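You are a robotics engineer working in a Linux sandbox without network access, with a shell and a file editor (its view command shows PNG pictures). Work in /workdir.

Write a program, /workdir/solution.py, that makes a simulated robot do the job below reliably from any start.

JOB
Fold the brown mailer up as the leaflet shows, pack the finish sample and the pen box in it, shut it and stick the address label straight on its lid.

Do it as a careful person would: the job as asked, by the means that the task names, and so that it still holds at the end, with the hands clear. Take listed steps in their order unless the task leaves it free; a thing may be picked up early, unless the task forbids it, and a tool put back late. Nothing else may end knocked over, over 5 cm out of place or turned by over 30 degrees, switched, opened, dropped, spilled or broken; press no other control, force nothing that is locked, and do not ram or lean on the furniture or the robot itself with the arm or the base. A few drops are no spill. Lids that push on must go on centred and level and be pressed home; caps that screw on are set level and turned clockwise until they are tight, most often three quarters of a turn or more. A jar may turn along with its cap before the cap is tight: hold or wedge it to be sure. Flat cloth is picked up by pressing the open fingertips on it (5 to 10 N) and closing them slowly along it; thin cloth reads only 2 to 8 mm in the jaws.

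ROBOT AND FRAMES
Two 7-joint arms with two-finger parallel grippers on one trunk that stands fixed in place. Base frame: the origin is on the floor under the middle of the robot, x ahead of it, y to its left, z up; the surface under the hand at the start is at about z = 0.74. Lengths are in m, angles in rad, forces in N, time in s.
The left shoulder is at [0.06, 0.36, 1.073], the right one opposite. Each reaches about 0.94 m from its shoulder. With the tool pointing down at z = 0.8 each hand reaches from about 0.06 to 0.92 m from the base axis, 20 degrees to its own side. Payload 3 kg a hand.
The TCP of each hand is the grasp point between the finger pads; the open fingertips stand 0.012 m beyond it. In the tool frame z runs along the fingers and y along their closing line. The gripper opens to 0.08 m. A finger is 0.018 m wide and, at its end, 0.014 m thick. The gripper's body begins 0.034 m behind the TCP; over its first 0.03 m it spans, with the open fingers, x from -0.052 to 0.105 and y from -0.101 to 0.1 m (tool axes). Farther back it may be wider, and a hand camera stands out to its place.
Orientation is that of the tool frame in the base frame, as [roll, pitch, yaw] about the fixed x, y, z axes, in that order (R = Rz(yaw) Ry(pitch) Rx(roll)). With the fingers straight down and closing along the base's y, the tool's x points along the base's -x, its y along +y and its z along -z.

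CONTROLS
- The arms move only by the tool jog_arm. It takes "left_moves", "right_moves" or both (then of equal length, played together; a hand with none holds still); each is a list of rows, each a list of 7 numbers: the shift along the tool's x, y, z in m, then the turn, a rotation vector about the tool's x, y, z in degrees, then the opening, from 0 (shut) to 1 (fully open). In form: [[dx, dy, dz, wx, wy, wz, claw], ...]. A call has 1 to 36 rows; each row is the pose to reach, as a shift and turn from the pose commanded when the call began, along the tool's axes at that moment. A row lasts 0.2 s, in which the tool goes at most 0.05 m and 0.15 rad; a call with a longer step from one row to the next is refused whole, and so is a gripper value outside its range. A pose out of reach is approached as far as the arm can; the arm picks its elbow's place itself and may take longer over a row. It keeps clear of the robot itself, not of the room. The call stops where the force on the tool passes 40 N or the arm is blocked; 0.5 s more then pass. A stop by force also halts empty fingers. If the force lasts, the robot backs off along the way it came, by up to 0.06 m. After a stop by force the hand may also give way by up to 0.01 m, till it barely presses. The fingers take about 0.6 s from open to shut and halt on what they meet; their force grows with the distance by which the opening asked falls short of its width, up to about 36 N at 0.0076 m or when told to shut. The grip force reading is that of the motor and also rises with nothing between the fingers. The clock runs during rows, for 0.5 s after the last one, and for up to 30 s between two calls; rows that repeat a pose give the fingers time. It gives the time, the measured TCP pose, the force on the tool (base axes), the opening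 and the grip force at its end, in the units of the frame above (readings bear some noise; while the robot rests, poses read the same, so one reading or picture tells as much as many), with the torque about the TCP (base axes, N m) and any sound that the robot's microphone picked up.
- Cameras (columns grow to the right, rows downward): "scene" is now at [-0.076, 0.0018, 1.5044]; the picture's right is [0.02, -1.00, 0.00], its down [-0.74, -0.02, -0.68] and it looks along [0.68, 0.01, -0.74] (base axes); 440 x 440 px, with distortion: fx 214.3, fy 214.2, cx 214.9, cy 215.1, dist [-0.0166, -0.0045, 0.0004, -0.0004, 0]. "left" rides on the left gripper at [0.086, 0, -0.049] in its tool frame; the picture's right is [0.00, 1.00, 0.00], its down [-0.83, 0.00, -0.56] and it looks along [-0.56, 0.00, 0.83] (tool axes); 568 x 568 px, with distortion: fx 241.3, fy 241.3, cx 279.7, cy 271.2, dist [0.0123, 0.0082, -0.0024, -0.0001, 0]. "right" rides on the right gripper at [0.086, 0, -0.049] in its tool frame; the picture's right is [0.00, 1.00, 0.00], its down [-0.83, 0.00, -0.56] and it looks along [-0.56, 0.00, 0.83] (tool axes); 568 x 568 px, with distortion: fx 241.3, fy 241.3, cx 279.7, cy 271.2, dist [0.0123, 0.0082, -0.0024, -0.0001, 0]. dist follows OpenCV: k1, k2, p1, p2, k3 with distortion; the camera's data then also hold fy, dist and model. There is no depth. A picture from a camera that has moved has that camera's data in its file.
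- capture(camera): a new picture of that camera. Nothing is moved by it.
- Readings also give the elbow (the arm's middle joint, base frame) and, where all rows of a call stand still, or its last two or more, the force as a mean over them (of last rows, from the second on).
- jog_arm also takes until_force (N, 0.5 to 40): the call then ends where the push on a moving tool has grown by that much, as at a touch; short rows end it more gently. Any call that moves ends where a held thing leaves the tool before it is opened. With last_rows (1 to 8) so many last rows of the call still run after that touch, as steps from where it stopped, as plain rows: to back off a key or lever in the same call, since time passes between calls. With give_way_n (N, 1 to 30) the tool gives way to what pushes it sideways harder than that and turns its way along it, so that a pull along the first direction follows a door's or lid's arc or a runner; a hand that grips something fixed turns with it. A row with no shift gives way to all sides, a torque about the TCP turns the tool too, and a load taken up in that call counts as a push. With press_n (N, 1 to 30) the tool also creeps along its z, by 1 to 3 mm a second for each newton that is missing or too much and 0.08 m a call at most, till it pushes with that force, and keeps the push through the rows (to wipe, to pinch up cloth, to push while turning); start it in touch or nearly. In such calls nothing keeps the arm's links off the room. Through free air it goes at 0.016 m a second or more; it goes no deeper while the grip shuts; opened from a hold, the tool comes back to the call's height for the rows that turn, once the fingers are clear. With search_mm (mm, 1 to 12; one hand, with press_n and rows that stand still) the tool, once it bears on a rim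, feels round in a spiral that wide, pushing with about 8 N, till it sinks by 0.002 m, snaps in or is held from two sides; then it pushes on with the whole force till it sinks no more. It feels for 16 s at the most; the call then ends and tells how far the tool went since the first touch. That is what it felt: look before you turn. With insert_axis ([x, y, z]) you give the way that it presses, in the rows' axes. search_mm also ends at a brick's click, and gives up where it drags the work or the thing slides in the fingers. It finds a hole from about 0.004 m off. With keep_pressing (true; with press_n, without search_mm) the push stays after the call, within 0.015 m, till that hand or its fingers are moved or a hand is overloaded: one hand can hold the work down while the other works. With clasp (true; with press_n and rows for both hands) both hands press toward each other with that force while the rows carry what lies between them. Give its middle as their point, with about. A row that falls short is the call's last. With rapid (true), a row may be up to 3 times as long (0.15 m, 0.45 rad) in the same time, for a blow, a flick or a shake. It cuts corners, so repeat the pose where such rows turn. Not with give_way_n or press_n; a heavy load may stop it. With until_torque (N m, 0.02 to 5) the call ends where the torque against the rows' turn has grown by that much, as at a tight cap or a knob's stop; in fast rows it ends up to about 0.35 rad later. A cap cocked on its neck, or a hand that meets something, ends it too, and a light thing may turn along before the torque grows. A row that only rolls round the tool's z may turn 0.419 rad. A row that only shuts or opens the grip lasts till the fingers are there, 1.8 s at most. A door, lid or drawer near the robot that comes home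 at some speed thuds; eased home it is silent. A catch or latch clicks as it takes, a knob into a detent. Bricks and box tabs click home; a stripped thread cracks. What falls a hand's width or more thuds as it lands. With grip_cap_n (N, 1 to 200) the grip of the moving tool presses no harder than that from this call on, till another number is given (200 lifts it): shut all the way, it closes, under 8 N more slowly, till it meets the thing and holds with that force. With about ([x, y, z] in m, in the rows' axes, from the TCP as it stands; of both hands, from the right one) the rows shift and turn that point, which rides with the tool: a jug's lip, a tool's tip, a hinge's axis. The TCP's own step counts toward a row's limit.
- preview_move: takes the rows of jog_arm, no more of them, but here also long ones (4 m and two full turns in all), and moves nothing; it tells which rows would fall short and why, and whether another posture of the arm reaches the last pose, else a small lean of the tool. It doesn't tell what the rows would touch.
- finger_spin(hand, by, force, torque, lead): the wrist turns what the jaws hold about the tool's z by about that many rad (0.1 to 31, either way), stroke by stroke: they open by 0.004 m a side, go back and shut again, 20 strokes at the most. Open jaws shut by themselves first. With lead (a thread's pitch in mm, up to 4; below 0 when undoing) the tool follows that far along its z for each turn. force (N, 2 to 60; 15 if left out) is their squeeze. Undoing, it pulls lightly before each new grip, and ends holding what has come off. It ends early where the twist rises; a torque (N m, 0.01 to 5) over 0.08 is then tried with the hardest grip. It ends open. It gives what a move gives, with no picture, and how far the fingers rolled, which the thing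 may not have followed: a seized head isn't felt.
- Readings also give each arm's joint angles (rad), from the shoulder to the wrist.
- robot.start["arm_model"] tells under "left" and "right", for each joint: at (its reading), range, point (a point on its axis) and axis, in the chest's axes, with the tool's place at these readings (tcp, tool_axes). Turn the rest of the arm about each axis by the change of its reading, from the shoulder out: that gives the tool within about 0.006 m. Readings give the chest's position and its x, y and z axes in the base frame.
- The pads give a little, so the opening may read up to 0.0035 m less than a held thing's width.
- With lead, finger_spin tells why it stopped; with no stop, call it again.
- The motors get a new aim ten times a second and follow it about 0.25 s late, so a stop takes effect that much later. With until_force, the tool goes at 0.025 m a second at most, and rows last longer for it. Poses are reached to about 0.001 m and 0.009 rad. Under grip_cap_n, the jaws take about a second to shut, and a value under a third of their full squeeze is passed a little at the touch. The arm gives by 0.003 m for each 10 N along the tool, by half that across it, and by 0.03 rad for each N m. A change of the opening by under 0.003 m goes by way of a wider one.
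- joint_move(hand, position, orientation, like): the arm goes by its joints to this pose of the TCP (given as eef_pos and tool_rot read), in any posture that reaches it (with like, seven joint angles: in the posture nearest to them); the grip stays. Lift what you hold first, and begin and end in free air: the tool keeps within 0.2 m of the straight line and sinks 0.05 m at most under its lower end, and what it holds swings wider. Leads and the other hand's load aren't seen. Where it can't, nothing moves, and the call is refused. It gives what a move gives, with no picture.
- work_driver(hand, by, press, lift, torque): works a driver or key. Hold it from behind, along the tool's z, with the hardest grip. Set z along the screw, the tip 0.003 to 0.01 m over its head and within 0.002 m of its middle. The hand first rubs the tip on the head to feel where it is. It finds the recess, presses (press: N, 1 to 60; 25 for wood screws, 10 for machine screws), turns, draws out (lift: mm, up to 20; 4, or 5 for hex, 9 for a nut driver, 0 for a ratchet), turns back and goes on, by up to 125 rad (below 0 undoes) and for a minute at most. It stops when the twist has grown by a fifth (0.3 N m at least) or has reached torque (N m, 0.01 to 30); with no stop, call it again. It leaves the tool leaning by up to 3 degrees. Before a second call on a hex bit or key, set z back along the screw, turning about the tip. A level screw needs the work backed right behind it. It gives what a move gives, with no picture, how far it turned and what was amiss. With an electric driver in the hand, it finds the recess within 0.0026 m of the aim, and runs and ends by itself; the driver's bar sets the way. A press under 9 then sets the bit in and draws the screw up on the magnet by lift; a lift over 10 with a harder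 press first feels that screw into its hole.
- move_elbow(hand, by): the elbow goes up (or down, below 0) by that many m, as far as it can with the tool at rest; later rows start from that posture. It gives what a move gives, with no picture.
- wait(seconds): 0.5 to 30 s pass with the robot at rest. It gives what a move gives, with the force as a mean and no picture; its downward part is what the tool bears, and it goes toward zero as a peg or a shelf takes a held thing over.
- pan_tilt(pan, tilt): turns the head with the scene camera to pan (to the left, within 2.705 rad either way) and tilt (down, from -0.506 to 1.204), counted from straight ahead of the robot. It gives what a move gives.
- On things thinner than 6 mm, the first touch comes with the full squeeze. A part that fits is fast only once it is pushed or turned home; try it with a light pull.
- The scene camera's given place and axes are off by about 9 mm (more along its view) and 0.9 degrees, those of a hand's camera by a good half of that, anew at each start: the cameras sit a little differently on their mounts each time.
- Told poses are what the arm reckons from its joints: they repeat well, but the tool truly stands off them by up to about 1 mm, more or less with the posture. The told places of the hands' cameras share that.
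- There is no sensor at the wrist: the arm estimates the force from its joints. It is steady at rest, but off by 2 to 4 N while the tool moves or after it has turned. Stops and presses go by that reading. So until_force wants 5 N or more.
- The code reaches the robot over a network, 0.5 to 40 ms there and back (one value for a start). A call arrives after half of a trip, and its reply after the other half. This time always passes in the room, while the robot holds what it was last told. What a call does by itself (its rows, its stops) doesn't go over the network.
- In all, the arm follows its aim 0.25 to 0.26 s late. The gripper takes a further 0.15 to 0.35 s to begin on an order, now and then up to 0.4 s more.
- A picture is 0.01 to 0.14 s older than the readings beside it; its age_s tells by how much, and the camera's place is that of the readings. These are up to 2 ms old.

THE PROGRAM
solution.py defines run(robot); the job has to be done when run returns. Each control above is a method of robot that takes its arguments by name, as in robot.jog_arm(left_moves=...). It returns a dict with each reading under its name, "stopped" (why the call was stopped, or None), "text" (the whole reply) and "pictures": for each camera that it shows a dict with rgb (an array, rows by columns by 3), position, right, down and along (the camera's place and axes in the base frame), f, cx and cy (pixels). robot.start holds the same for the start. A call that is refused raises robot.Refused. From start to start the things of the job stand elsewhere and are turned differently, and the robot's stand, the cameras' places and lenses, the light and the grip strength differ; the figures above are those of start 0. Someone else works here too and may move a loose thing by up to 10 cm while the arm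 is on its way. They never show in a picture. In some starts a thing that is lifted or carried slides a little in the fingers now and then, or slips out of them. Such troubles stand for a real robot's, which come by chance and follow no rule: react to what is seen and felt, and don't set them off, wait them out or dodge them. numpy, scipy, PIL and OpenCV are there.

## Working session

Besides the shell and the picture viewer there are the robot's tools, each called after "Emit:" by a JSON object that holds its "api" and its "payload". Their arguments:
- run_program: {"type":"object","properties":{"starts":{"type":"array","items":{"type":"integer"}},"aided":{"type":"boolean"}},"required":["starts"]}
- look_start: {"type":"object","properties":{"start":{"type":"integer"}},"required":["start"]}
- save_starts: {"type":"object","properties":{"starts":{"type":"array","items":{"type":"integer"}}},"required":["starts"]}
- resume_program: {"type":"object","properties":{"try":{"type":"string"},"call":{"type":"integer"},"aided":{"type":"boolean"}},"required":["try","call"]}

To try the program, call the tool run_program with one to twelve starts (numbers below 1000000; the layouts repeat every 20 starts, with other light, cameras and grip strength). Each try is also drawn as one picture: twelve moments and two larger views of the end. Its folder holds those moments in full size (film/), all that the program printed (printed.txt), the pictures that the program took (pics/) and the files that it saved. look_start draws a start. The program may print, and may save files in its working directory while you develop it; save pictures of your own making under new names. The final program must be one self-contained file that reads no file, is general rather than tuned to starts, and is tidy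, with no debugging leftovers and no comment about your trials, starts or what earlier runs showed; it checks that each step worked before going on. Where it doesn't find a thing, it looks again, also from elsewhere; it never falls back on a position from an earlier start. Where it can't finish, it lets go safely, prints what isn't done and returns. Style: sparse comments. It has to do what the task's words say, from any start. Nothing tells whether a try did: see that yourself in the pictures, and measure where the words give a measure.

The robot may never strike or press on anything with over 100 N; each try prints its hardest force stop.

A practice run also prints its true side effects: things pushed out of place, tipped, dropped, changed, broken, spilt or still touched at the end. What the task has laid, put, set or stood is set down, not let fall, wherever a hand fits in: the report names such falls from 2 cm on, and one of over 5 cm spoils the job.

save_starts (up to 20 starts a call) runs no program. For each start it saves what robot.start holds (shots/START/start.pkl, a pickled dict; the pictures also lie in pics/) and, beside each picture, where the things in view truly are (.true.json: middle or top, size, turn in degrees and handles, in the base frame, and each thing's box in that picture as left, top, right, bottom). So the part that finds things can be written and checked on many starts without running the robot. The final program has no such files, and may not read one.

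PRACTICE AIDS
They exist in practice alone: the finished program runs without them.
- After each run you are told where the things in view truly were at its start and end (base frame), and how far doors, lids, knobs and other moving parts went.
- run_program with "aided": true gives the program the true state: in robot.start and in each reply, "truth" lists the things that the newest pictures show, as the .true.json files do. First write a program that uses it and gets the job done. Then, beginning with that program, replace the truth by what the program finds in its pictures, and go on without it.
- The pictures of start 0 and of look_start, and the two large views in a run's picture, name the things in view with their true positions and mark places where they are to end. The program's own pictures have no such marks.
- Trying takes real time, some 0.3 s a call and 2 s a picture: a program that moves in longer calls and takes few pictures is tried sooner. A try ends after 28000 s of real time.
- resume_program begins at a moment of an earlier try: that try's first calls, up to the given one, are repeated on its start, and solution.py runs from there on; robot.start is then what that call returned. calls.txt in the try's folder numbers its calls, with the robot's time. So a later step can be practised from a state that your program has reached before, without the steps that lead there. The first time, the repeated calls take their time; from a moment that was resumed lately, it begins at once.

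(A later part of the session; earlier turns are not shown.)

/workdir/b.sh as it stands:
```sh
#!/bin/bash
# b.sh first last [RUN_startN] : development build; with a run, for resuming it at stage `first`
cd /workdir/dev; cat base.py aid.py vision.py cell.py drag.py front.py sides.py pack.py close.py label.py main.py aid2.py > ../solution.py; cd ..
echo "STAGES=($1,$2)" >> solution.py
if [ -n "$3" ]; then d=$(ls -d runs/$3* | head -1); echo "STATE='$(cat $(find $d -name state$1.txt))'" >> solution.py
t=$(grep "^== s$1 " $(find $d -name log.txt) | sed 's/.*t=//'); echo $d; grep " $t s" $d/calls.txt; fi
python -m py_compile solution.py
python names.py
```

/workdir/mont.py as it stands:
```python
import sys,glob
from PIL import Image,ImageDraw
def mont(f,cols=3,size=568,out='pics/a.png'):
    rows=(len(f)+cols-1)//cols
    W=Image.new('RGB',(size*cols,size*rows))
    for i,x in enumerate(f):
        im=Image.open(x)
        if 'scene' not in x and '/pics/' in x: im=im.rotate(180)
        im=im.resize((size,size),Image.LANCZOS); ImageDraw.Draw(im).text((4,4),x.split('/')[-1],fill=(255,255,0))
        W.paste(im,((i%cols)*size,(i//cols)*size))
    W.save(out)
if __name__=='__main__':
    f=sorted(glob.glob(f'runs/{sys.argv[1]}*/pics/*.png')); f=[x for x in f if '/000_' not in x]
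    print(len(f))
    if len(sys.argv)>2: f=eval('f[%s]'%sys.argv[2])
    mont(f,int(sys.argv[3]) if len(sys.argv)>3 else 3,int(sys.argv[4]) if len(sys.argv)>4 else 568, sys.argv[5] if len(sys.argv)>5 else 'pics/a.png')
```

Emit:
{"api": "run_program", "payload": {"starts": [45,46,47,29,30,33,55,36]}}

```text
start 45: the program ran to its end; ended at 590 s after 363 calls; force stops 0; side effects: none; picture: runs/088_start45/film.png
truly, at the start (base frame, m): brown mailer middle [0.467, 0.005, 0.741], turned -131.0 degrees; finish sample middle [0.711, 0.247, 0.748], turned -138.0 degrees; brown mailer inside top [0.47, 0.002, 0.743], turned -131.0 degrees; pen box middle [0.493, 0.294, 0.748], turned 133.0 degrees; address label middle [0.371, -0.357, 0.815], turned -89.0 degrees; brown mailer right lid wing middle [0.527, -0.171, 0.741], turned to 0.0 degrees (shut 90.0, open 0.0); label feeder middle [0.414, -0.356, 0.777], turned -89.0 degrees; brown mailer right back ear middle [0.46, -0.125, 0.741], turned to 0.0 degrees (shut 90.0, open 0.0); brown mailer left front ear middle [0.474, 0.134, 0.741], turned to -0.0 degrees (shut 90.0, open 0.0); brown mailer lid middle [0.588, -0.101, 0.741], turned to -0.0 degrees (shut 90.0, open 0.0); brown mailer left inner wall middle [0.584, 0.139, 0.741], turned to -0.0 degrees (shut 90.0, open 0.0); brown mailer left wall top middle [0.563, 0.115, 0.741], turned to -0.0 degrees (shut 90.0, open 0.0); brown mailer tuck flap middle [0.645, -0.15, 0.741], turned to -0.0 degrees (shut 90.0, open 0.0); brown mailer right wall top middle [0.372, -0.105, 0.741], turned to -0.0 degrees (shut 90.0, open 0.0); brown mailer right inner wall middle [0.351, -0.13, 0.741], turned to -0.0 degrees (shut 90.0, open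 0.0); brown mailer right outer wall middle [0.393, -0.081, 0.741], turned to -0.0 degrees (shut 90.0, open 0.0)
truly, at the end (base frame, m): brown mailer middle [0.447, 0.099, 0.741], turned -86.0 degrees; address label middle [0.451, 0.079, 0.8], turned -86.0 degrees; label feeder middle [0.414, -0.356, 0.777], turned -89.0 degrees; brown mailer left wall top middle [0.441, 0.179, 0.801], turned to 88.2 degrees (shut 90.0, open 0.0); brown mailer left outer wall middle [0.441, 0.182, 0.771], turned to 89.5 degrees (shut 90.0, open 0.0); brown mailer left lid wing middle [0.444, 0.166, 0.777], turned to 103.1 degrees (shut 90.0, open 0.0); brown mailer left inner wall middle [0.441, 0.175, 0.772], turned to 91.1 degrees (shut 90.0, open 0.0); brown mailer left front ear middle [0.409, 0.176, 0.772], turned to 89.4 degrees (shut 90.0, open 0.0); brown mailer back wall middle [0.498, 0.102, 0.771], turned to 90.1 degrees (shut 90.0, open 0.0); brown mailer lid middle [0.448, 0.099, 0.798], turned to 92.5 degrees (shut 90.0, open 0.0); leaflet middle [0.8, -0.098, 0.873], turned -91.0 degrees; sealed lacquer tin middle [0.855, -0.53, 0.778], turned -62.0 degrees; brown mailer tuck flap middle [0.398, 0.095, 0.77], turned to 86.7 degrees (shut 90.0, open 0.0); brown mailer front wall middle [0.392, 0.095, 0.77], turned to 83.5 degrees (shut 90.0, open 0.0); painted swatch middle [0.865, 0.52, 0.749], turned -109.0 degrees; brown mailer right wall top middle [0.452, 0.019, 0.801], turned to 90.0 degrees (shut 90.0, open 0.0)
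truly, parts that move: brown mailer right lid wing turns from 90 (shut) to 0 (open) degrees: 0 at the start, -1.3 to 172 on the way, 94.6 at the end; brown mailer right back ear turns from 90 (shut) to 0 (open) degrees: 0 at the start, -8.3 to 172 on the way, 89.7 at the end; brown mailer left front ear turns from 90 (shut) to 0 (open) degrees: -0 at the start, -0 to 172 on the way, 89.4 at the end; brown mailer lid turns from 90 (shut) to 0 (open) degrees: -0 at the start, -1.9 to 92.5 on the way, 92.5 at the end; brown mailer left inner wall turns from 90 (shut) to 0 (open) degrees: -0 at the start, -0 to 121.9 on the way, 91.1 at the end; brown mailer left wall top turns from 90 (shut) to 0 (open) degrees: -0 at the start, -0.3 to 90.4 on the way, 88.2 at the end; brown mailer tuck flap turns from 90 (shut) to 0 (open) degrees: -0 at the start, -29.9 to 111.5 on the way, 86.7 at the end; brown mailer right wall top turns from 90 (shut) to 0 (open) degrees: -0 at the start, -0.3 to 98.1 on the way, 90 at the end

start 46: the program ran to its end; ended at 586 s after 363 calls; force stops 0; side effects: none; picture: runs/088_start46/film.png
truly, at the start (base frame, m): brown mailer middle [0.382, -0.158, 0.741], turned -93.0 degrees; finish sample middle [0.531, 0.253, 0.748], turned -62.0 degrees; brown mailer inside top [0.386, -0.158, 0.743], turned -93.0 degrees; pen box middle [0.521, 0.059, 0.748], turned -102.0 degrees; address label middle [0.568, -0.471, 0.815], turned -55.0 degrees; brown mailer left inner wall middle [0.39, 0.02, 0.741], turned to -0.0 degrees (shut 90.0, open 0.0); brown mailer left back ear middle [0.467, -0.059, 0.741], turned to 0.0 degrees (shut 90.0, open 0.0); brown mailer left wall top middle [0.389, -0.012, 0.741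], turned to -0.0 degrees (shut 90.0, open 0.0); brown mailer left lid wing middle [0.547, -0.072, 0.741], turned to 0.0 degrees (shut 90.0, open 0.0); brown mailer left outer wall middle [0.388, -0.045, 0.741], turned to -0.0 degrees (shut 90.0, open 0.0); brown mailer right back ear middle [0.457, -0.264, 0.741], turned to 0.0 degrees (shut 90.0, open 0.0); brown mailer right wall top middle [0.376, -0.304, 0.741], turned to -0.0 degrees (shut 90.0, open 0.0); brown mailer right inner wall middle [0.374, -0.336, 0.741], turned to -0.0 degrees (shut 90.0, open 0.0); brown mailer right outer wall middle [0.377, -0.271, 0.741], turned to -0.0 degrees (shut 90.0, open 0.0); brown mailer right lid wing middle [0.539, -0.259, 0.741], turned to 0.0 degrees (shut 90.0, open 0.0); brown mailer back wall middle [0.464, -0.162, 0.741], turned to -0.0 degrees (shut 90.0, open 0.0)
truly, at the end (base frame, m): brown mailer middle [0.457, 0.094, 0.741], turned -82.0 degrees; address label middle [0.461, 0.073, 0.8], turned -81.0 degrees; label feeder middle [0.604, -0.446, 0.777], turned -55.0 degrees; brown mailer left wall top middle [0.447, 0.173, 0.801], turned to 86.2 degrees (shut 90.0, open 0.0); brown mailer left outer wall middle [0.446, 0.176, 0.771], turned to 89.5 degrees (shut 90.0, open 0.0); brown mailer left lid wing middle [0.452, 0.161, 0.777], turned to 103.2 degrees (shut 90.0, open 0.0); brown mailer left inner wall middle [0.447, 0.169, 0.772], turned to 93.1 degrees (shut 90.0, open 0.0); brown mailer left front ear middle [0.415, 0.169, 0.772], turned to 89.4 degrees (shut 90.0, open 0.0); brown mailer back wall middle [0.509, 0.1, 0.771], turned to 89.4 degrees (shut 90.0, open 0.0); brown mailer lid middle [0.46, 0.094, 0.798], turned to 93.3 degrees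 (shut 90.0, open 0.0); painted swatch middle [0.865, 0.37, 0.749], turned -109.0 degrees; leaflet middle [0.778, -0.068, 0.873], turned -88.0 degrees; brown mailer tuck flap middle [0.41, 0.087, 0.77], turned to 85.9 degrees (shut 90.0, open 0.0); brown mailer front wall middle [0.403, 0.086, 0.77], turned to 83.4 degrees (shut 90.0, open 0.0); brown mailer right wall top middle [0.468, 0.014, 0.801], turned to 89.4 degrees (shut 90.0, open 0.0); brown mailer right lid wing middle [0.469, 0.026, 0.777], turned to 98.4 degrees (shut 90.0, open 0.0)
truly, parts that move: brown mailer left inner wall turns from 90 (shut) to 0 (open) degrees: -0 at the start, -0 to 122.8 on the way, 93.1 at the end; brown mailer left back ear turns from 90 (shut) to 0 (open) degrees: 0 at the start, -1.2 to 172 on the way, 89.5 at the end; brown mailer left wall top turns from 90 (shut) to 0 (open) degrees: -0 at the start, -0 to 88.9 on the way, 86.2 at the end; brown mailer left lid wing turns from 90 (shut) to 0 (open) degrees: 0 at the start, 0 to 172 on the way, 103.2 at the end; brown mailer left outer wall turns from 90 (shut) to 0 (open) degrees: -0 at the start, -0.3 to 90.6 on the way, 89.5 at the end; brown mailer right back ear turns from 90 (shut) to 0 (open) degrees: 0 at the start, -8.1 to 172 on the way, 89.5 at the end; brown mailer right wall top turns from 90 (shut) to 0 (open) degrees: -0 at the start, -0.4 to 98.3 on the way, 89.4 at the end; brown mailer right inner wall turns from 90 (shut) to 0 (open) degrees: -0 at the start, -0 to 105.3 on the way, 89.9 at the end

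start 47: the program ran to its end; ended at 583 s after 360 calls; force stops 0; side effects: none; picture: runs/088_start47/film.png
truly, at the start (base frame, m): brown mailer middle [0.432, -0.128, 0.741], turned -109.0 degrees; finish sample middle [0.466, 0.269, 0.748], turned -96.0 degrees; brown mailer inside top [0.435, -0.13, 0.743], turned -109.0 degrees; pen box middle [0.683, 0.149, 0.748], turned 141.0 degrees; address label middle [0.609, -0.352, 0.815], turned -118.0 degrees; label feeder middle [0.647, -0.373, 0.777], turned -118.0 degrees; brown mailer right lid wing middle [0.554, -0.269, 0.741], turned to 0.0 degrees (shut 90.0, open 0.0); brown mailer tuck flap middle [0.655, -0.204, 0.741], turned to -0.0 degrees (shut 90.0, open 0.0); brown mailer lid middle [0.584, -0.18, 0.741], turned to -0.0 degrees (shut 90.0, open 0.0); brown mailer right back ear middle [0.474, -0.251, 0.741], turned to 0.0 degrees (shut 90.0, open 0.0); brown mailer back wall middle [0.508, -0.154, 0.741], turned to -0.0 degrees (shut 90.0, open 0.0); brown mailer left lid wing middle [0.614, -0.091, 0.741], turned to 0.0 degrees (shut 90.0, open 0.0); brown mailer left inner wall middle [0.489, 0.04, 0.741], turned to -0.0 degrees (shut 90.0, open 0.0); brown mailer right outer wall middle [0.395, -0.236, 0.741], turned to -0.0 degrees (shut 90.0, open 0.0); brown mailer left back ear middle [0.54, -0.057, 0.741], turned to 0.0 degrees (shut 90.0, open 0.0); brown mailer right wall top middle [0.385, -0.267, 0.741], turned to -0.0 degrees (shut 90.0, open 0.0)
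truly, at the end (base frame, m): brown mailer middle [0.483, 0.106, 0.741], turned -89.0 degrees; address label middle [0.484, 0.088, 0.8], turned -90.0 degrees; label feeder middle [0.647, -0.373, 0.777], turned -118.0 degrees; brown mailer left wall top middle [0.481, 0.186, 0.801], turned to 87.5 degrees (shut 90.0, open 0.0); brown mailer left outer wall middle [0.481, 0.19, 0.771], turned to 89.5 degrees (shut 90.0, open 0.0); brown mailer left inner wall middle [0.481, 0.183, 0.772], turned to 91.8 degrees (shut 90.0, open 0.0); brown mailer left lid wing middle [0.485, 0.173, 0.777], turned to 103.2 degrees (shut 90.0, open 0.0); brown mailer left front ear middle [0.449, 0.186, 0.772], turned to 89.5 degrees (shut 90.0, open 0.0); brown mailer lid middle [0.485, 0.106, 0.798], turned to 93.5 degrees (shut 90.0, open 0.0); brown mailer back wall middle [0.535, 0.107, 0.771], turned to 89.1 degrees (shut 90.0, open 0.0); brown mailer tuck flap middle [0.435, 0.105, 0.77], turned to 85.6 degrees (shut 90.0, open 0.0); brown mailer front wall middle [0.428, 0.105, 0.77], turned to 83.5 degrees (shut 90.0, open 0.0); brown mailer right wall top middle [0.484, 0.026, 0.801], turned to 90.1 degrees (shut 90.0, open 0.0); brown mailer right lid wing middle [0.487, 0.036, 0.777], turned to 94.4 degrees (shut 90.0, open 0.0); brown mailer right inner wall middle [0.484, 0.03, 0.772], turned to 89.2 degrees (shut 90.0, open 0.0); painted swatch middle [0.915, 0.42, 0.749], turned -109.0 degrees
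truly, parts that move: brown mailer right lid wing turns from 90 (shut) to 0 (open) degrees: 0 at the start, 0 to 172 on the way, 94.4 at the end; brown mailer tuck flap turns from 90 (shut) to 0 (open) degrees: -0 at the start, -30.4 to 115.7 on the way, 85.6 at the end; brown mailer lid turns from 90 (shut) to 0 (open) degrees: -0 at the start, -2.5 to 93.5 on the way, 93.5 at the end; brown mailer right back ear turns from 90 (shut) to 0 (open) degrees: 0 at the start, -9.2 to 172 on the way, 89.9 at the end; brown mailer back wall turns from 90 (shut) to 0 (open) degrees: -0 at the start, -3.9 to 96.5 on the way, 89.1 at the end; brown mailer left lid wing turns from 90 (shut) to 0 (open) degrees: 0 at the start, -0.1 to 172 on the way, 103.2 at the end; brown mailer left inner wall turns from 90 (shut) to 0 (open) degrees: -0 at the start, -0 to 121.6 on the way, 91.8 at the end; brown mailer right outer wall turns from 90 (shut) to 0 (open) degrees: -0 at the start, -3.4 to 90.7 on the way, 89.5 at the end

start 29: the program ran to its end; ended at 573 s after 348 calls; force stops 0; side effects: none; picture: runs/088_start29/film.png
truly, at the start (base frame, m): brown mailer middle [0.397, 0.09, 0.741], turned -114.0 degrees; finish sample middle [0.614, 0.373, 0.748], turned -55.0 degrees; brown mailer inside top [0.4, 0.088, 0.743], turned -114.0 degrees; pen box middle [0.607, 0.213, 0.748], turned 121.0 degrees; address label middle [0.404, -0.329, 0.815], turned -65.0 degrees; label feeder middle [0.443, -0.311, 0.777], turned -65.0 degrees; brown mailer right lid wing middle [0.507, -0.06, 0.741], turned to 0.0 degrees (shut 90.0, open 0.0); brown mailer right back ear middle [0.429, -0.036, 0.741], turned to 0.0 degrees (shut 90.0, open 0.0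); brown mailer tuck flap middle [0.613, -0.005, 0.741], turned to -0.0 degrees (shut 90.0, open 0.0); brown mailer lid middle [0.544, 0.026, 0.741], turned to -0.0 degrees (shut 90.0, open 0.0); brown mailer right inner wall middle [0.326, -0.073, 0.741], turned to -0.0 degrees (shut 90.0, open 0.0); brown mailer right wall top middle [0.338, -0.044, 0.741], turned to -0.0 degrees (shut 90.0, open 0.0); brown mailer right outer wall middle [0.352, -0.014, 0.741], turned to -0.0 degrees (shut 90.0, open 0.0); brown mailer back wall middle [0.471, 0.057, 0.741], turned to -0.0 degrees (shut 90.0, open 0.0); brown mailer left inner wall middle [0.468, 0.253, 0.741], turned to -0.0 degrees (shut 90.0, open 0.0); leaflet middle [0.831, -0.095, 0.873], turned -104.0 degrees
truly, at the end (base frame, m): brown mailer middle [0.485, 0.113, 0.741], turned -85.0 degrees; address label middle [0.49, 0.093, 0.8], turned -85.0 degrees; label feeder middle [0.443, -0.311, 0.777], turned -65.0 degrees; brown mailer left wall top middle [0.479, 0.193, 0.801], turned to 88.3 degrees (shut 90.0, open 0.0); brown mailer left outer wall middle [0.479, 0.196, 0.771], turned to 89.5 degrees (shut 90.0, open 0.0); brown mailer left lid wing middle [0.483, 0.18, 0.777], turned to 103.2 degrees (shut 90.0, open 0.0); brown mailer left inner wall middle [0.479, 0.189, 0.772], turned to 91.0 degrees (shut 90.0, open 0.0); brown mailer left front ear middle [0.446, 0.19, 0.772], turned to 89.6 degrees (shut 90.0, open 0.0); brown mailer lid middle [0.487, 0.113, 0.798], turned to 93.0 degrees (shut 90.0, open 0.0); brown mailer back wall middle [0.537, 0.117, 0.771], turned to 89.7 degrees (shut 90.0, open 0.0); brown mailer tuck flap middle [0.437, 0.109, 0.77], turned to 86.2 degrees (shut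 90.0, open 0.0); brown mailer front wall middle [0.431, 0.109, 0.77], turned to 83.2 degrees (shut 90.0, open 0.0); brown mailer right wall top middle [0.492, 0.033, 0.801], turned to 83.5 degrees (shut 90.0, open 0.0); leaflet middle [0.831, -0.095, 0.873], turned -104.0 degrees; brown mailer right lid wing middle [0.494, 0.044, 0.777], turned to 95.9 degrees (shut 90.0, open 0.0); brown mailer right inner wall middle [0.492, 0.037, 0.773], turned to 95.8 degrees (shut 90.0, open 0.0)
truly, parts that move: brown mailer right lid wing turns from 90 (shut) to 0 (open) degrees: 0 at the start, -0.5 to 172 on the way, 95.9 at the end; brown mailer right back ear turns from 90 (shut) to 0 (open) degrees: 0 at the start, -8.6 to 172 on the way, 89.4 at the end; brown mailer tuck flap turns from 90 (shut) to 0 (open) degrees: -0 at the start, -31 to 110.8 on the way, 86.2 at the end; brown mailer lid turns from 90 (shut) to 0 (open) degrees: -0 at the start, -2.2 to 93 on the way, 93 at the end; brown mailer right inner wall turns from 90 (shut) to 0 (open) degrees: -0 at the start, -0 to 103.1 on the way, 95.8 at the end; brown mailer right wall top turns from 90 (shut) to 0 (open) degrees: -0 at the start, -0.2 to 98.1 on the way, 83.5 at the end; brown mailer right outer wall turns from 90 (shut) to 0 (open) degrees: -0 at the start, -2.7 to 90.7 on the way, 89.5 at the end; brown mailer back wall turns from 90 (shut) to 0 (open) degrees: -0 at the start, -3.4 to 96.2 on the way, 89.7 at the end

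start 30: the program ran to its end; ended at 614 s after 384 calls; force stops 0; side effects: none; picture: runs/088_start30/film.png
truly, at the start (base frame, m): brown mailer middle [0.44, -0.015, 0.741], turned -151.0 degrees; finish sample middle [0.388, 0.272, 0.748], turned 35.0 degrees; brown mailer inside top [0.442, -0.019, 0.743], turned -151.0 degrees; pen box middle [0.57, 0.246, 0.748], turned 92.0 degrees; address label middle [0.471, -0.465, 0.815], turned -63.0 degrees; brown mailer left front ear middle [0.491, 0.104, 0.741], turned to -0.0 degrees (shut 90.0, open 0.0); brown mailer lid middle [0.518, -0.155, 0.741], turned to -0.0 degrees (shut 90.0, open 0.0); brown mailer tuck flap middle [0.554, -0.222, 0.741], turned to -0.0 degrees (shut 90.0, open 0.0); brown mailer left inner wall middle [0.595, 0.071, 0.741], turned to -0.0 degrees (shut 90.0, open 0.0); brown mailer right lid wing middle [0.436, -0.201, 0.741], turned to 0.0 degrees (shut 90.0, open 0.0); brown mailer left wall top middle [0.567, 0.056, 0.741], turned to -0.0 degrees (shut 90.0, open 0.0); brown mailer back wall middle [0.479, -0.086, 0.741], turned to -0.0 degrees (shut 90.0, open 0.0); brown mailer left lid wing middle [0.6, -0.11, 0.741], turned to 0.0 degrees (shut 90.0, open 0.0); brown mailer left outer wall middle [0.539, 0.04, 0.741], turned to -0.0 degrees (shut 90.0, open 0.0); brown mailer right back ear middle [0.389, -0.134, 0.741], turned to 0.0 degrees (shut 90.0, open 0.0); brown mailer front wall middle [0.401, 0.055, 0.741], turned to 0.0 degrees (shut 90.0, open 0.0)
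truly, at the end (base frame, m): brown mailer middle [0.397, 0.12, 0.741], turned -92.0 degrees; address label middle [0.413, 0.1, 0.828], turned -92.0 degrees; brown mailer lid middle [0.407, 0.12, 0.831], turned to 51.5 degrees (shut 90.0, open 0.0); brown mailer tuck flap middle [0.342, 0.122, 0.856], turned to 47.0 degrees (shut 90.0, open 0.0); brown mailer right lid wing middle [0.392, 0.05, 0.814], turned to 94.5 degrees (shut 90.0, open 0.0); brown mailer right wall top middle [0.395, 0.04, 0.801], turned to 90.0 degrees (shut 90.0, open 0.0); brown mailer left lid wing middle [0.397, 0.187, 0.814], turned to 103.0 degrees (shut 90.0, open 0.0); brown mailer back wall middle [0.448, 0.119, 0.771], turned to 91.3 degrees (shut 90.0, open 0.0); brown mailer left wall top middle [0.4, 0.2, 0.801], turned to 87.9 degrees (shut 90.0, open 0.0); brown mailer right inner wall middle [0.395, 0.044, 0.772], turned to 89.3 degrees (shut 90.0, open 0.0); brown mailer right outer wall middle [0.394, 0.037, 0.771], turned to 89.5 degrees (shut 90.0, open 0.0); brown mailer left outer wall middle [0.4, 0.204, 0.771], turned to 89.5 degrees (shut 90.0, open 0.0); brown mailer front wall middle [0.345, 0.122, 0.771], turned to 89.4 degrees (shut 90.0, open 0.0); label feeder middle [0.509, -0.445, 0.777], turned -63.0 degrees; leaflet middle [0.808, -0.1, 0.873], turned -90.0 degrees
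truly, parts that move: brown mailer left front ear turns from 90 (shut) to 0 (open) degrees: -0 at the start, -0.1 to 172 on the way, 89.4 at the end; brown mailer lid turns from 90 (shut) to 0 (open) degrees: -0 at the start, -1.5 to 85.3 on the way, 51.5 at the end; brown mailer tuck flap turns from 90 (shut) to 0 (open) degrees: -0 at the start, -30.4 to 106 on the way, 47 at the end; brown mailer left inner wall turns from 90 (shut) to 0 (open) degrees: -0 at the start, -0 to 122.3 on the way, 91.3 at the end; brown mailer right lid wing turns from 90 (shut) to 0 (open) degrees: 0 at the start, -0.3 to 172 on the way, 94.5 at the end; brown mailer left wall top turns from 90 (shut) to 0 (open) degrees: -0 at the start, -0.2 to 89.9 on the way, 87.9 at the end; brown mailer back wall turns from 90 (shut) to 0 (open) degrees: -0 at the start, -2.8 to 96.8 on the way, 91.3 at the end; brown mailer left lid wing turns from 90 (shut) to 0 (open) degrees: 0 at the start, -0.3 to 172 on the way, 103 at the end
FAILED the label does not lie straight on the lid

start 33: the program ran to its end; ended at 626 s after 388 calls; force stops 1, the hardest at 40 N; side effects: none; picture: runs/088_start33/film.png
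truly, at the start (base frame, m): brown mailer middle [0.499, -0.042, 0.741], turned 70.0 degrees; finish sample middle [0.448, 0.384, 0.748], turned -58.0 degrees; brown mailer inside top [0.495, -0.041, 0.743], turned 70.0 degrees; pen box middle [0.436, 0.179, 0.748], turned 136.0 degrees; address label middle [0.538, -0.314, 0.815], turned -120.0 degrees; label feeder middle [0.576, -0.336, 0.777], turned -120.0 degrees; brown mailer left front ear middle [0.539, -0.165, 0.741], turned to -0.0 degrees (shut 90.0, open 0.0); leaflet middle [0.825, -0.091, 0.873], turned -91.0 degrees; brown mailer front wall middle [0.575, -0.069, 0.741], turned to 0.0 degrees (shut 90.0, open 0.0); brown mailer left wall top middle [0.45, -0.179, 0.741], turned to -0.0 degrees (shut 90.0, open 0.0); brown mailer left inner wall middle [0.439, -0.209, 0.741], turned to -0.0 degrees (shut 90.0, open 0.0); brown mailer left outer wall middle [0.461, -0.148, 0.741], turned to -0.0 degrees (shut 90.0, open 0.0); brown mailer right inner wall middle [0.559, 0.125, 0.741], turned to -0.0 degrees (shut 90.0, open 0.0); brown mailer right wall top middle [0.548, 0.095, 0.741], turned to -0.0 degrees (shut 90.0, open 0.0); brown mailer right outer wall middle [0.537, 0.064, 0.741], turned to -0.0 degrees (shut 90.0, open 0.0); brown mailer right front ear middle [0.609, 0.027, 0.741], turned to -0.0 degrees (shut 90.0, open 0.0)
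truly, at the end (base frame, m): brown mailer middle [0.424, 0.1, 0.741], turned -88.0 degrees; address label middle [0.441, 0.083, 0.828], turned -87.0 degrees; brown mailer lid middle [0.434, 0.1, 0.83], turned to 51.9 degrees (shut 90.0, open 0.0); brown mailer tuck flap middle [0.369, 0.098, 0.855], turned to 47.8 degrees (shut 90.0, open 0.0); brown mailer right lid wing middle [0.423, 0.029, 0.813], turned to 94.3 degrees (shut 90.0, open 0.0); brown mailer left lid wing middle [0.419, 0.167, 0.814], turned to 102.9 degrees (shut 90.0, open 0.0); brown mailer right wall top middle [0.426, 0.02, 0.801], turned to 89.7 degrees (shut 90.0, open 0.0); brown mailer back wall middle [0.474, 0.101, 0.771], turned to 91.3 degrees (shut 90.0, open 0.0); brown mailer left wall top middle [0.421, 0.18, 0.801], turned to 87.5 degrees (shut 90.0, open 0.0); brown mailer right outer wall middle [0.426, 0.016, 0.771], turned to 89.6 degrees (shut 90.0, open 0.0); brown mailer left outer wall middle [0.421, 0.183, 0.771], turned to 89.5 degrees (shut 90.0, open 0.0); brown mailer front wall middle [0.372, 0.098, 0.771], turned to 90.2 degrees (shut 90.0, open 0.0); label feeder middle [0.576, -0.336, 0.777], turned -120.0 degrees; leaflet middle [0.825, -0.091, 0.873], turned -91.0 degrees
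truly, parts that move: brown mailer left front ear turns from 90 (shut) to 0 (open) degrees: -0 at the start, -0.1 to 172 on the way, 89.4 at the end; brown mailer front wall turns from 90 (shut) to 0 (open) degrees: 0 at the start, -0.1 to 121.1 on the way, 90.2 at the end; brown mailer left wall top turns from 90 (shut) to 0 (open) degrees: -0 at the start, -0.5 to 89.8 on the way, 87.5 at the end; brown mailer left inner wall turns from 90 (shut) to 0 (open) degrees: -0 at the start, -0 to 121.6 on the way, 91.6 at the end; brown mailer left outer wall turns from 90 (shut) to 0 (open) degrees: -0 at the start, -0.3 to 90.6 on the way, 89.5 at the end; brown mailer right inner wall turns from 90 (shut) to 0 (open) degrees: -0 at the start, -0 to 103.8 on the way, 89.6 at the end; brown mailer right wall top turns from 90 (shut) to 0 (open) degrees: -0 at the start, -0.2 to 99.1 on the way, 89.7 at the end; brown mailer right outer wall turns from 90 (shut) to 0 (open) degrees: -0 at the start, -2.7 to 90.8 on the way, 89.6 at the end
FAILED the label does not lie straight on the lid

start 55: the program ran to its end; ended at 453 s after 265 calls; force stops 0; side effects: none; picture: runs/088_start55/film.png
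truly, at the start (base frame, m): brown mailer middle [0.503, 0.001, 0.741], turned 60.0 degrees; finish sample middle [0.521, 0.348, 0.748], turned 60.0 degrees; brown mailer inside top [0.5, 0.003, 0.743], turned 60.0 degrees; pen box middle [0.739, 0.063, 0.748], turned -72.0 degrees; address label middle [0.499, -0.349, 0.815], turned -97.0 degrees; label feeder middle [0.541, -0.354, 0.777], turned -97.0 degrees; brown mailer right inner wall middle [0.592, 0.155, 0.741], turned to -0.0 degrees (shut 90.0, open 0.0); brown mailer left front ear middle [0.521, -0.127, 0.741], turned to -0.0 degrees (shut 90.0, open 0.0); brown mailer right back ear middle [0.485, 0.13, 0.741], turned to 0.0 degrees (shut 90.0, open 0.0); brown mailer right wall top middle [0.576, 0.128, 0.741], turned to -0.0 degrees (shut 90.0, open 0.0); brown mailer right lid wing middle [0.411, 0.162, 0.741], turned to 0.0 degrees (shut 90.0, open 0.0); brown mailer right outer wall middle [0.56, 0.099, 0.741], turned to -0.0 degrees (shut 90.0, open 0.0); brown mailer left inner wall middle [0.415, -0.153, 0.741], turned to -0.0 degrees (shut 90.0, open 0.0); brown mailer left wall top middle [0.431, -0.125, 0.741], turned to -0.0 degrees (shut 90.0, open 0.0); brown mailer front wall middle [0.573, -0.039, 0.741], turned to 0.0 degrees (shut 90.0, open 0.0); brown mailer left outer wall middle [0.447, -0.097, 0.741], turned to -0.0 degrees (shut 90.0, open 0.0)
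truly, at the end (base frame, m): brown mailer middle [0.48, 0.105, 0.741], turned -90.0 degrees; finish sample middle [0.588, 0.45, 0.748], turned 0.0 degrees; brown mailer inside top [0.484, 0.105, 0.743], turned -90.0 degrees; pen box middle [0.61, 0.448, 0.765], turned 90.0 degrees; brown mailer right wall top middle [0.48, 0.025, 0.802], turned to 70.4 degrees (shut 90.0, open 0.0); brown mailer right lid wing middle [0.531, 0.012, 0.851], turned to 1.3 degrees (shut 90.0, open 0.0); brown mailer right inner wall middle [0.48, 0.03, 0.774], turned to 105.5 degrees (shut 90.0, open 0.0); brown mailer right front ear middle [0.451, 0.025, 0.77], turned to 89.4 degrees (shut 90.0, open 0.0); brown mailer right outer wall middle [0.48, 0.022, 0.771], turned to 89.6 degrees (shut 90.0, open 0.0); brown mailer lid middle [0.532, 0.105, 0.85], turned to 5.0 degrees (shut 90.0, open 0.0); brown mailer tuck flap middle [0.528, 0.105, 0.926], turned to 0.6 degrees (shut 90.0, open 0.0); brown mailer left wall top middle [0.481, 0.186, 0.801], turned to 87.3 degrees (shut 90.0, open 0.0); brown mailer left lid wing middle [0.532, 0.198, 0.851], turned to 0.5 degrees (shut 90.0, open 0.0); brown mailer front wall middle [0.429, 0.106, 0.771], turned to 89.4 degrees (shut 90.0, open 0.0); brown mailer left inner wall middle [0.481, 0.182, 0.772], turned to 92.0 degrees (shut 90.0, open 0.0); brown mailer left outer wall middle [0.481, 0.189, 0.771], turned to 89.5 degrees (shut 90.0, open 0.0)
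truly, parts that move: brown mailer right inner wall turns from 90 (shut) to 0 (open) degrees: -0 at the start, -0 to 105.5 on the way, 105.5 at the end; brown mailer left front ear turns from 90 (shut) to 0 (open) degrees: -0 at the start, -0 to 172 on the way, 89.4 at the end; brown mailer right back ear turns from 90 (shut) to 0 (open) degrees: 0 at the start, -7.9 to 172 on the way, 89.6 at the end; brown mailer right wall top turns from 90 (shut) to 0 (open) degrees: -0 at the start, -0.2 to 98.3 on the way, 70.4 at the end; brown mailer right lid wing turns from 90 (shut) to 0 (open) degrees: 0 at the start, -0.1 to 2.7 on the way, 1.3 at the end; brown mailer right outer wall turns from 90 (shut) to 0 (open) degrees: -0 at the start, -2.4 to 90.7 on the way, 89.6 at the end; brown mailer left inner wall turns from 90 (shut) to 0 (open) degrees: -0 at the start, -0 to 121.8 on the way, 92 at the end; brown mailer left wall top turns from 90 (shut) to 0 (open) degrees: -0 at the start, -0.3 to 89.1 on the way, 87.3 at the end
FAILED the right wall did not click home

start 36: the program ran to its end; ended at 487 s after 312 calls; force stops 0; side effects: none; picture: runs/088_start36/film.png
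truly, at the start (base frame, m): brown mailer middle [0.455, 0.114, 0.741], turned -66.0 degrees; finish sample middle [0.369, 0.372, 0.748], turned 56.0 degrees; brown mailer inside top [0.458, 0.116, 0.743], turned -66.0 degrees; pen box middle [0.522, 0.359, 0.748], turned -124.0 degrees; address label middle [0.426, -0.245, 0.815], turned -100.0 degrees; brown mailer left back ear middle [0.485, 0.24, 0.741], turned to 0.0 degrees (shut 90.0, open 0.0); brown mailer left inner wall middle [0.382, 0.276, 0.741], turned to -0.0 degrees (shut 90.0, open 0.0); brown mailer left wall top middle [0.395, 0.247, 0.741], turned to -0.0 degrees (shut 90.0, open 0.0); brown mailer left lid wing middle [0.563, 0.265, 0.741], turned to 0.0 degrees (shut 90.0, open 0.0); brown mailer left outer wall middle [0.408, 0.217, 0.741], turned to -0.0 degrees (shut 90.0, open 0.0); brown mailer right front ear middle [0.424, -0.012, 0.741], turned to -0.0 degrees (shut 90.0, open 0.0); brown mailer back wall middle [0.529, 0.147, 0.741], turned to -0.0 degrees (shut 90.0, open 0.0); brown mailer left front ear middle [0.34, 0.175, 0.741], turned to -0.0 degrees (shut 90.0, open 0.0); brown mailer lid middle [0.601, 0.18, 0.741], turned to -0.0 degrees (shut 90.0, open 0.0); brown mailer right wall top middle [0.514, -0.019, 0.741], turned to -0.0 degrees (shut 90.0, open 0.0); brown mailer right outer wall middle [0.501, 0.011, 0.741], turned to -0.0 degrees (shut 90.0, open 0.0)
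truly, at the end (base frame, m): brown mailer middle [0.472, -0.052, 0.741], turned -43.0 degrees; finish sample middle [0.465, -0.052, 0.751], turned 47.0 degrees; brown mailer inside top [0.474, -0.049, 0.743], turned -43.0 degrees; pen box middle [0.463, -0.047, 0.768], turned -5.0 degrees; address label middle [0.426, -0.245, 0.815], turned -100.0 degrees; brown mailer right lid wing middle [0.548, -0.085, 0.849], turned to 73.6 degrees (shut 90.0, open 0.0); brown mailer left lid wing middle [0.433, 0.028, 0.849], turned to 59.0 degrees (shut 90.0, open 0.0); brown mailer right wall top middle [0.53, -0.107, 0.801], turned to 89.9 degrees (shut 90.0, open 0.0); brown mailer tuck flap middle [0.503, -0.018, 0.926], turned to -4.3 degrees (shut 90.0, open 0.0); brown mailer left wall top middle [0.413, 0.003, 0.801], turned to 88.2 degrees (shut 90.0, open 0.0); brown mailer right outer wall middle [0.532, -0.109, 0.771], turned to 89.5 degrees (shut 90.0, open 0.0); brown mailer right inner wall middle [0.527, -0.104, 0.772], turned to 89.4 degrees (shut 90.0, open 0.0); brown mailer left outer wall middle [0.411, 0.006, 0.771], turned to 89.5 degrees (shut 90.0, open 0.0); brown mailer lid middle [0.505, -0.016, 0.85], turned to 4.9 degrees (shut 90.0, open 0.0); brown mailer left inner wall middle [0.416, 0.001, 0.772], turned to 91.1 degrees (shut 90.0, open 0.0); leaflet middle [0.815, 0.008, 0.873], turned -94.0 degrees
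truly, parts that move: brown mailer left back ear turns from 90 (shut) to 0 (open) degrees: 0 at the start, -1.2 to 172 on the way, 89.4 at the end; brown mailer left inner wall turns from 90 (shut) to 0 (open) degrees: -0 at the start, -0 to 121.9 on the way, 91.1 at the end; brown mailer left wall top turns from 90 (shut) to 0 (open) degrees: -0 at the start, -0.6 to 90.2 on the way, 88.2 at the end; brown mailer left lid wing turns from 90 (shut) to 0 (open) degrees: 0 at the start, -0.2 to 111.8 on the way, 59 at the end; brown mailer left outer wall turns from 90 (shut) to 0 (open) degrees: -0 at the start, -0.2 to 90.5 on the way, 89.5 at the end; brown mailer right front ear turns from 90 (shut) to 0 (open) degrees: -0 at the start, -0.2 to 172 on the way, 89.4 at the end; brown mailer back wall turns from 90 (shut) to 0 (open) degrees: -0 at the start, -4 to 96.2 on the way, 88.9 at the end; brown mailer left front ear turns from 90 (shut) to 0 (open) degrees: -0 at the start, -0 to 172 on the way, 89.4 at the end
FAILED a move was cut short: out of reach
```

```bash
cd /workdir; mkdir -p old/dev_088; cp dev/*.py old/dev_088; export W=120; for s in 30 33 47; do ./lg 088_start$s 13 14; done;  ./lg 088_start55 8 | tail -9; ./lg 088_start36 11
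```

```text
== s13 [-0.1,0.3,0.1,2.4,1.5,1.1,0.4] [0.5,0.3,-0.1,2.4,1.8,1.0,0.4] t=485.2
loc#38 t=485 0.99 d(0.2 3.9 2.6)
tilted t=487  L? l(2 -1 10|4.6) r(5 3 0|34.2)
f50 t=496  TF? l(2 -4 7|4.6) r(4 -1 4|46.0)
roof t=499  TF? l(-2 1 3|4.6) r(3 -2 10|46.4)e(-1 0 4/0)
free t=502  LLW? l(1 0 3|33.8) r(6 -6 6|46.4)
loc#39 t=502 0.98 d(-3.2 7.5 1.6)
loc#40 t=502 0.95 d(-0.0 -0.1 -0.2)
loc#41 t=502 0.50 d(-0.1 0.0 0.1)
== s14 [-0.2,0.3,0.0,2.6,1.6,1.2,-0.3] [0.8,0.5,0.1,1.9,0.1,0.8,-0.8] t=502.0
48 t=505  L? TF? l(0 0 3|33.8) r(2 -5 6|44.8)
36 t=506  L? TF? l(-1 1 2|33.8) r(3 -4 6|49.0)
25 t=507  L? TF? l(0 1 4|33.8) r(2 1 17|50.2)e(-1 2 7/1)
let t=511  L? TF? l(0 0 4|33.8) r(0 -5 2|71.8)
l8 t=512  L? TF? l(1 0 4|33.8) r(3 -3 4|69.9)
STOP 514.4 stopped in row 9 (right hand): the force on the tool changed by as much as was asked; the  [] []
home z65.1 t=514  L? TF? l(0 -1 3|33.8) r(1 -2 4|69.5)
loc#42 t=516 0.68 d(0.0 4.7 -0.1)
loc#43 t=516 0.68 d(-0.5 -3.2 -0.1)
loc#44 t=516 0.69 d(0.0 0.0 0.0)
loc#45 t=516 0.67 d(0.0 -0.2 -0.1)
shut t=516  BW? L? TF? l(0 -1 4|33.8) r(-1 1 -1|69.9)
== s13 [0.2,0.4,-0.1,2.3,1.5,1.2,0.4] [0.4,0.4,-0.1,2.3,1.7,1.0,0.5] t=499.8
loc#39 t=500 0.99 d(2.8 3.8 2.2)
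tilted t=502  L? l(1 0 4|4.5) r(-1 0 0|33.5)
f50 t=511  TF? l(0 -3 1|4.5) r(-1 2 3|45.2)
roof t=513  TF? l(0 -2 -1|4.5) r(-2 2 7|46.0)e(0 1 4/0)
free t=517  LLW? l(1 1 -1|34.0) r(0 0 6|46.0)
loc#40 t=517 0.99 d(0.1 7.2 1.5)
loc#41 t=517 0.98 d(-0.1 -0.0 -0.0)
loc#42 t=517 0.50 d(0.1 0.3 0.3)
== s14 [0.1,0.3,-0.2,2.5,1.6,1.2,-0.2] [0.7,0.5,0.1,1.9,0.1,0.9,-0.9] t=516.7
48 t=519  L? TF? l(1 1 -1|34.0) r(-2 0 5|45.7)
36 t=521  L? TF? l(1 1 -1|34.0) r(-3 0 4|52.5)
25 t=523  L? TF? l(1 1 -1|34.0) r(-3 -1 2|49.8)
let t=526  L? TF? l(1 0 -1|34.0) r(-3 3 4|70.0)
l8 t=527  L? TF? l(1 1 -1|34.0) r(-2 1 4|70.0)
STOP 529.1 stopped in row 9 (right hand): the force on the tool changed by as much as was asked; the  [] []
home z64.8 t=529  L? TF? l(1 1 -1|34.0) r(1 -1 3|69.8)
loc#43 t=531 0.69 d(2.0 6.7 -0.6)
loc#44 t=531 0.69 d(1.6 -1.3 -0.6)
loc#45 t=531 0.69 d(0.0 -0.0 -0.0)
loc#46 t=531 0.67 d(-0.0 -0.0 0.0)
shut t=531  BW? L? TF? l(1 1 -1|34.0) r(1 0 -1|70.0)e(1 0 -2/1)
== s13 [0.2,0.4,-0.1,2.3,1.5,1.2,0.4] [0.4,0.4,-0.1,2.3,1.7,1.0,0.5] t=455.7
loc#37 t=456 0.83 d(0.7 2.1 2.7)
tilted t=458  L? l(2 0 9|4.6) r(2 -1 2|34.5)
f50 t=467  TF? l(3 -3 6|4.6) r(0 3 1|46.1)
roof t=469  TF? l(1 -1 4|4.6) r(0 2 5|45.9)e(-1 1 4/1)
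STOP 470.8 stopped in row 6 (right hand): the held thing left the tool; the commanded pose is now the [] []
free t=473  LLW? l(3 -1 5|33.8) r(0 0 2|45.5)
loc#38 t=473 0.99 d(-1.7 8.0 -0.1)
loc#39 t=473 0.99 d(-0.0 0.0 0.0)
loc#40 t=473 0.49 d(-0.0 0.2 0.2)
== s14 [0.1,0.3,-0.3,2.6,1.6,1.2,-0.3] [0.7,0.5,0.1,1.9,0.1,0.9,-0.8] t=473.4
48 t=476  L? TF? l(4 -1 4|33.8) r(0 1 2|44.2)
36 t=477  L? TF? l(4 -1 4|33.8) r(-1 2 2|51.6)
25 t=479  L? TF? l(4 -1 5|33.8) r(1 0 4|52.0)
let t=483  L? TF? l(5 -1 5|33.8) r(-2 4 4|69.9)
l8 t=484  L? TF? l(5 -1 5|33.8) r(0 2 4|69.9)
STOP 486.2 stopped in row 10 (right hand): the force on the tool changed by as much as was asked; the [] []
home z59.8 t=486  L? TF? l(5 -1 5|33.8) r(0 -2 3|69.7)
loc#41 t=488 0.99 d(0.1 -5.8 -0.9)
loc#42 t=488 0.99 d(-0.0 -0.0 -0.0)
loc#43 t=488 0.84 d(0.0 0.1 -0.0)
shut t=488  BW? L? TF? l(4 -1 5|33.8) r(-1 1 -2|69.9)
loc#29 t=416 0.49 d(4.3 0.2 0.4)
rolled t=421  BW? FW? l(0 -1 -2|2.8) r(-3 -1 2|27.9)
shut t=426  BW? FW? l(1 -1 2|2.8) r(-2 0 -1|15.5)
STOP 427.9 stopped in row 6 (right hand): the force on the tool changed by as much as was asked; the  [] []
pinch t=429  BW? FW? l(0 0 -2|2.8) r(-3 0 2|14.3)
z17.0 d5.5 t=438  BW? FW? l(1 2 -4|2.8) r(3 -7 31|13.0)e(0 1 14/1)
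z17.0 d0.6 t=441  BW? FW? l(1 2 -4|2.8) r(4 -8 33|13.0)e(0 1 14/1)
z17.0 d0.0 t=444  BW? FW? l(1 2 -4|2.8) r(4 -8 33|13.0)e(0 1 14/1)
FAILED the right wall did not click home
== s11 [0.1,0.2,0.4,2.5,-0.2,0.4,0.7] [1.3,0.1,-0.7,2.6,0.1,0.5,-0.2] t=402.2
loc#33 t=404 1.00 d(1.2 0.5 0.3)
loc#34 t=411 0.99 d(0.2 -1.1 0.1)
wings t=418  L? l(3 1 0|2.6) r(1 0 0|2.6)
spun t=422  LLW? l(0 0 1|2.6) r(1 1 0|2.6)
back t=425  LLW? l(0 -1 -1|2.6) r(2 1 -1|2.6)
spun t=430  RLW? l(2 -1 -1|2.6) r(1 -1 0|2.6)
back t=433  RLW? l(1 0 -1|2.6) r(0 1 1|2.6)
creased t=436  LLW? RLW? l(3 -1 -1|29.6) r(0 0 0|29.6)
== s12 [-0.0,-0.1,0.2,2.7,0.4,0.4,-1.0] [0.8,0.1,-0.2,2.5,0.1,0.4,-0.4] t=435.6
loc#35 t=440 0.96 d(2.0 -1.7 0.4)
beside t=442  l(-2 2 1|55.7) r(3 -2 0|56.4)
in t=444  LLW? RLW? l(-2 3 2|55.8) r(4 -2 -1|56.5)
pinch t=448  LLW? RLW? l(-6 3 2|0.0)e(-2 1 1/0) r(6 -4 4|7.1)
free t=451  RLW? l(-2 2 2|0.0) r(2 -1 0|34.3)
free t=455  LLW? l(3 4 2|34.0) r(2 -2 -1|34.3)
loc#36 t=456 0.93 d(36.4 -1.6 6.7)
loc#37 t=458 0.89 d(-0.3 0.5 -0.2)
beside t=459  l(-2 5 3|56.0) r(2 -2 -2|56.3)
in t=462  LLW? RLW? l(-1 4 2|56.0) r(3 -2 -1|56.3)
pinch t=465  LLW? RLW? l(-2 5 3|0.0) r(2 -1 -1|27.1)
free t=468  RLW? l(-1 5 2|0.0) r(2 -2 -1|33.6)
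free t=473  LLW? l(-2 3 2|34.0) r(2 -1 -1|33.6)
loc#38 t=474 0.08 d(-5.7 14.5 1.4)
loc#39 t=474 0.91 d(1.1 8.7 2.4) TF=-4 LLW=55
loc#40 t=478 0.54 d(25.6 9.2 8.6)
loc#41 t=478 0.88 d(0.1 0.9 2.3)
STOP 479.8 None ['row 4 (row 4: joint 5 at its end (1 is at the shoulder); short by 0.012 m and 0.052 rad)'] [[-0.208, 0
FAILED a move was cut short: out of reach
```

```bash
cd /workdir; ./b.sh 14 14 088_start33; cat >> solution.py <<'E'
FINE[:]=['FW','BW','L','TF']
_show=show
def show(A,tag,F=None,cam=None,**k): _show(A,tag,F,'left')
def HOOK(A): show(A,'start',A.F)
E
```

```text
runs/088_start33
311 516.7 s jog_arm
312 516.7 s capture
```

Emit:
{"api": "resume_program", "payload": {"try": "088_start33", "call": 312, "aided": true}}

```text
start 33: the program ran to its end; ended at 531 s after 18 calls; force stops 1, the hardest at 40 N; side effects: none; picture: runs/089_start33/film.png
truly, at the start (base frame, m): brown mailer middle [0.499, -0.042, 0.741], turned 70.0 degrees; finish sample middle [0.448, 0.384, 0.748], turned -58.0 degrees; brown mailer inside top [0.495, -0.041, 0.743], turned 70.0 degrees; pen box middle [0.436, 0.179, 0.748], turned 136.0 degrees; address label middle [0.538, -0.314, 0.815], turned -120.0 degrees; label feeder middle [0.576, -0.336, 0.777], turned -120.0 degrees; brown mailer left front ear middle [0.539, -0.165, 0.741], turned to -0.0 degrees (shut 90.0, open 0.0); leaflet middle [0.825, -0.091, 0.873], turned -91.0 degrees; brown mailer front wall middle [0.575, -0.069, 0.741], turned to 0.0 degrees (shut 90.0, open 0.0); brown mailer left wall top middle [0.45, -0.179, 0.741], turned to -0.0 degrees (shut 90.0, open 0.0); brown mailer left inner wall middle [0.439, -0.209, 0.741], turned to -0.0 degrees (shut 90.0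, open 0.0); brown mailer left outer wall middle [0.461, -0.148, 0.741], turned to -0.0 degrees (shut 90.0, open 0.0); brown mailer right inner wall middle [0.559, 0.125, 0.741], turned to -0.0 degrees (shut 90.0, open 0.0); brown mailer right wall top middle [0.548, 0.095, 0.741], turned to -0.0 degrees (shut 90.0, open 0.0); brown mailer right outer wall middle [0.537, 0.064, 0.741], turned to -0.0 degrees (shut 90.0, open 0.0); brown mailer right front ear middle [0.609, 0.027, 0.741], turned to -0.0 degrees (shut 90.0, open 0.0)
truly, at the end (base frame, m): brown mailer middle [0.495, 0.102, 0.741], turned -88.0 degrees; finish sample middle [0.496, 0.101, 0.751], turned 3.0 degrees; pen box middle [0.513, 0.103, 0.768], turned -87.0 degrees; address label middle [0.538, -0.314, 0.815], turned -120.0 degrees; brown mailer tuck flap middle [0.444, 0.1, 0.861], turned to 50.5 degrees (shut 90.0, open 0.0); brown mailer lid middle [0.507, 0.102, 0.833], turned to 48.1 degrees (shut 90.0, open 0.0); brown mailer left wall top middle [0.491, 0.182, 0.801], turned to 87.5 degrees (shut 90.0, open 0.0); brown mailer right lid wing middle [0.496, 0.032, 0.817], turned to 94.6 degrees (shut 90.0, open 0.0); brown mailer left lid wing middle [0.49, 0.169, 0.817], turned to 103.2 degrees (shut 90.0, open 0.0); brown mailer front wall middle [0.443, 0.1, 0.771], turned to 89.8 degrees (shut 90.0, open 0.0); brown mailer left outer wall middle [0.491, 0.185, 0.771], turned to 89.5 degrees (shut 90.0, open 0.0); brown mailer right wall top middle [0.498, 0.022, 0.801], turned to 89.8 degrees (shut 90.0, open 0.0); brown mailer left inner wall middle [0.492, 0.178, 0.772], turned to 91.8 degrees (shut 90.0, open 0.0); brown mailer right front ear middle [0.469, 0.021, 0.77],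 turned to 89.9 degrees (shut 90.0, open 0.0); brown mailer right inner wall middle [0.498, 0.025, 0.772], turned to 89.5 degrees (shut 90.0, open 0.0); brown mailer right outer wall middle [0.498, 0.018, 0.771], turned to 89.5 degrees (shut 90.0, open 0.0)
truly, parts that move: brown mailer left front ear turns from 90 (shut) to 0 (open) degrees: -0 at the start, -0.1 to 172 on the way, 89.4 at the end; brown mailer front wall turns from 90 (shut) to 0 (open) degrees: 0 at the start, -0.1 to 121.1 on the way, 89.8 at the end; brown mailer left wall top turns from 90 (shut) to 0 (open) degrees: -0 at the start, -0.5 to 89.8 on the way, 87.5 at the end; brown mailer left inner wall turns from 90 (shut) to 0 (open) degrees: -0 at the start, -0 to 121.6 on the way, 91.8 at the end; brown mailer left outer wall turns from 90 (shut) to 0 (open) degrees: -0 at the start, -0.3 to 90.6 on the way, 89.5 at the end; brown mailer right inner wall turns from 90 (shut) to 0 (open) degrees: -0 at the start, -0 to 103.8 on the way, 89.5 at the end; brown mailer right wall top turns from 90 (shut) to 0 (open) degrees: -0 at the start, -0.2 to 99.1 on the way, 89.8 at the end; brown mailer right outer wall turns from 90 (shut) to 0 (open) degrees: -0 at the start, -2.7 to 90.8 on the way, 89.5 at the end
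```

```bash
cd /workdir; ./lg 089_start33 14 | cut -c1-150; python mont.py 089 0:8 4 380
```

```text
== s14 [0.1,0.3,-0.2,2.5,1.6,1.2,-0.2] [0.7,0.5,0.1,1.9,0.1,0.9,-0.9] t=516.7
48 t=518 M(1 7 1) 0/0 RFE=90 RIW=89 [89.7 91.3 42.8 105.5] l(1 0 -1|34.0) r(-2 1 4|45.7)
36 t=520 M(1 8 1) 0/0 ROW=90 [89.7 91.3 54.1 102.9] l(1 1 0|34.0) r(-2 0 6|48.5)e(0 -1 2/0)
   fin at t=521 505 103 11 4 0
   pen at t=521 523 104 28 -86 0
25 t=521 M(2 15 1) 0/0  [89.7 91.3 67.9 84.8] l(2 1 -1|34.0) r(-2 0 3|48.5)
   fin at t=524 502 102 11 3 0
   pen at t=524 520 104 28 -87 0
let t=524 M(1 13 1) 0/0 LFE=89 [89.7 70.3 62.6] l(1 1 -1|34.0) r(-4 1 4|70.5)
l8 t=525 M(2 12 1) 0/0  [89.7 81.5 58.8] l(1 0 -1|34.0) r(-1 3 3|70.5)
STOP 527.6 stopped in row 9 (right hand): the force on the tool changed by as much as was asked; the  [] []
home z65.2 t=528 M(1 12 1) 0/0  [89.8 85.6 45.2] l(1 0 -2|34.0) r(1 -1 5|70.3)
   fin at t=529 496 101 11 3 0
   pen at t=529 513 103 28 -87 0
loc#1 t=529 0.67 d(2.3 5.0 -0.9) err(0.2 -1.6 0.1) L=91/48 TF=89/50 LLW=90/103
loc#2 t=529 0.67 d(1.8 -3.0 -0.9) err(0.2 -1.6 0.1) L=91/48 TF=89/50 LLW=90/103
loc#3 t=529 0.67 d(0.0 -0.0 0.0) err(0.2 -1.6 0.1) L=91/48 TF=89/50 LLW=90/103
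loc#4 t=529 0.67 d(0.0 -0.1 0.0) err(0.2 -1.6 0.1) L=32/48 TF=108/50
shut t=529 M(2 7 1) -1/0  [89.8 48.1 50.5] l(1 0 -1|34.0) r(1 -2 -1|70.3)
== s15 [0.1,0.3,-0.2,2.5,1.6,1.2,-0.2] [0.8,0.4,0.1,2.0,-0.0,0.7,-0.7] t=529.1
12
```

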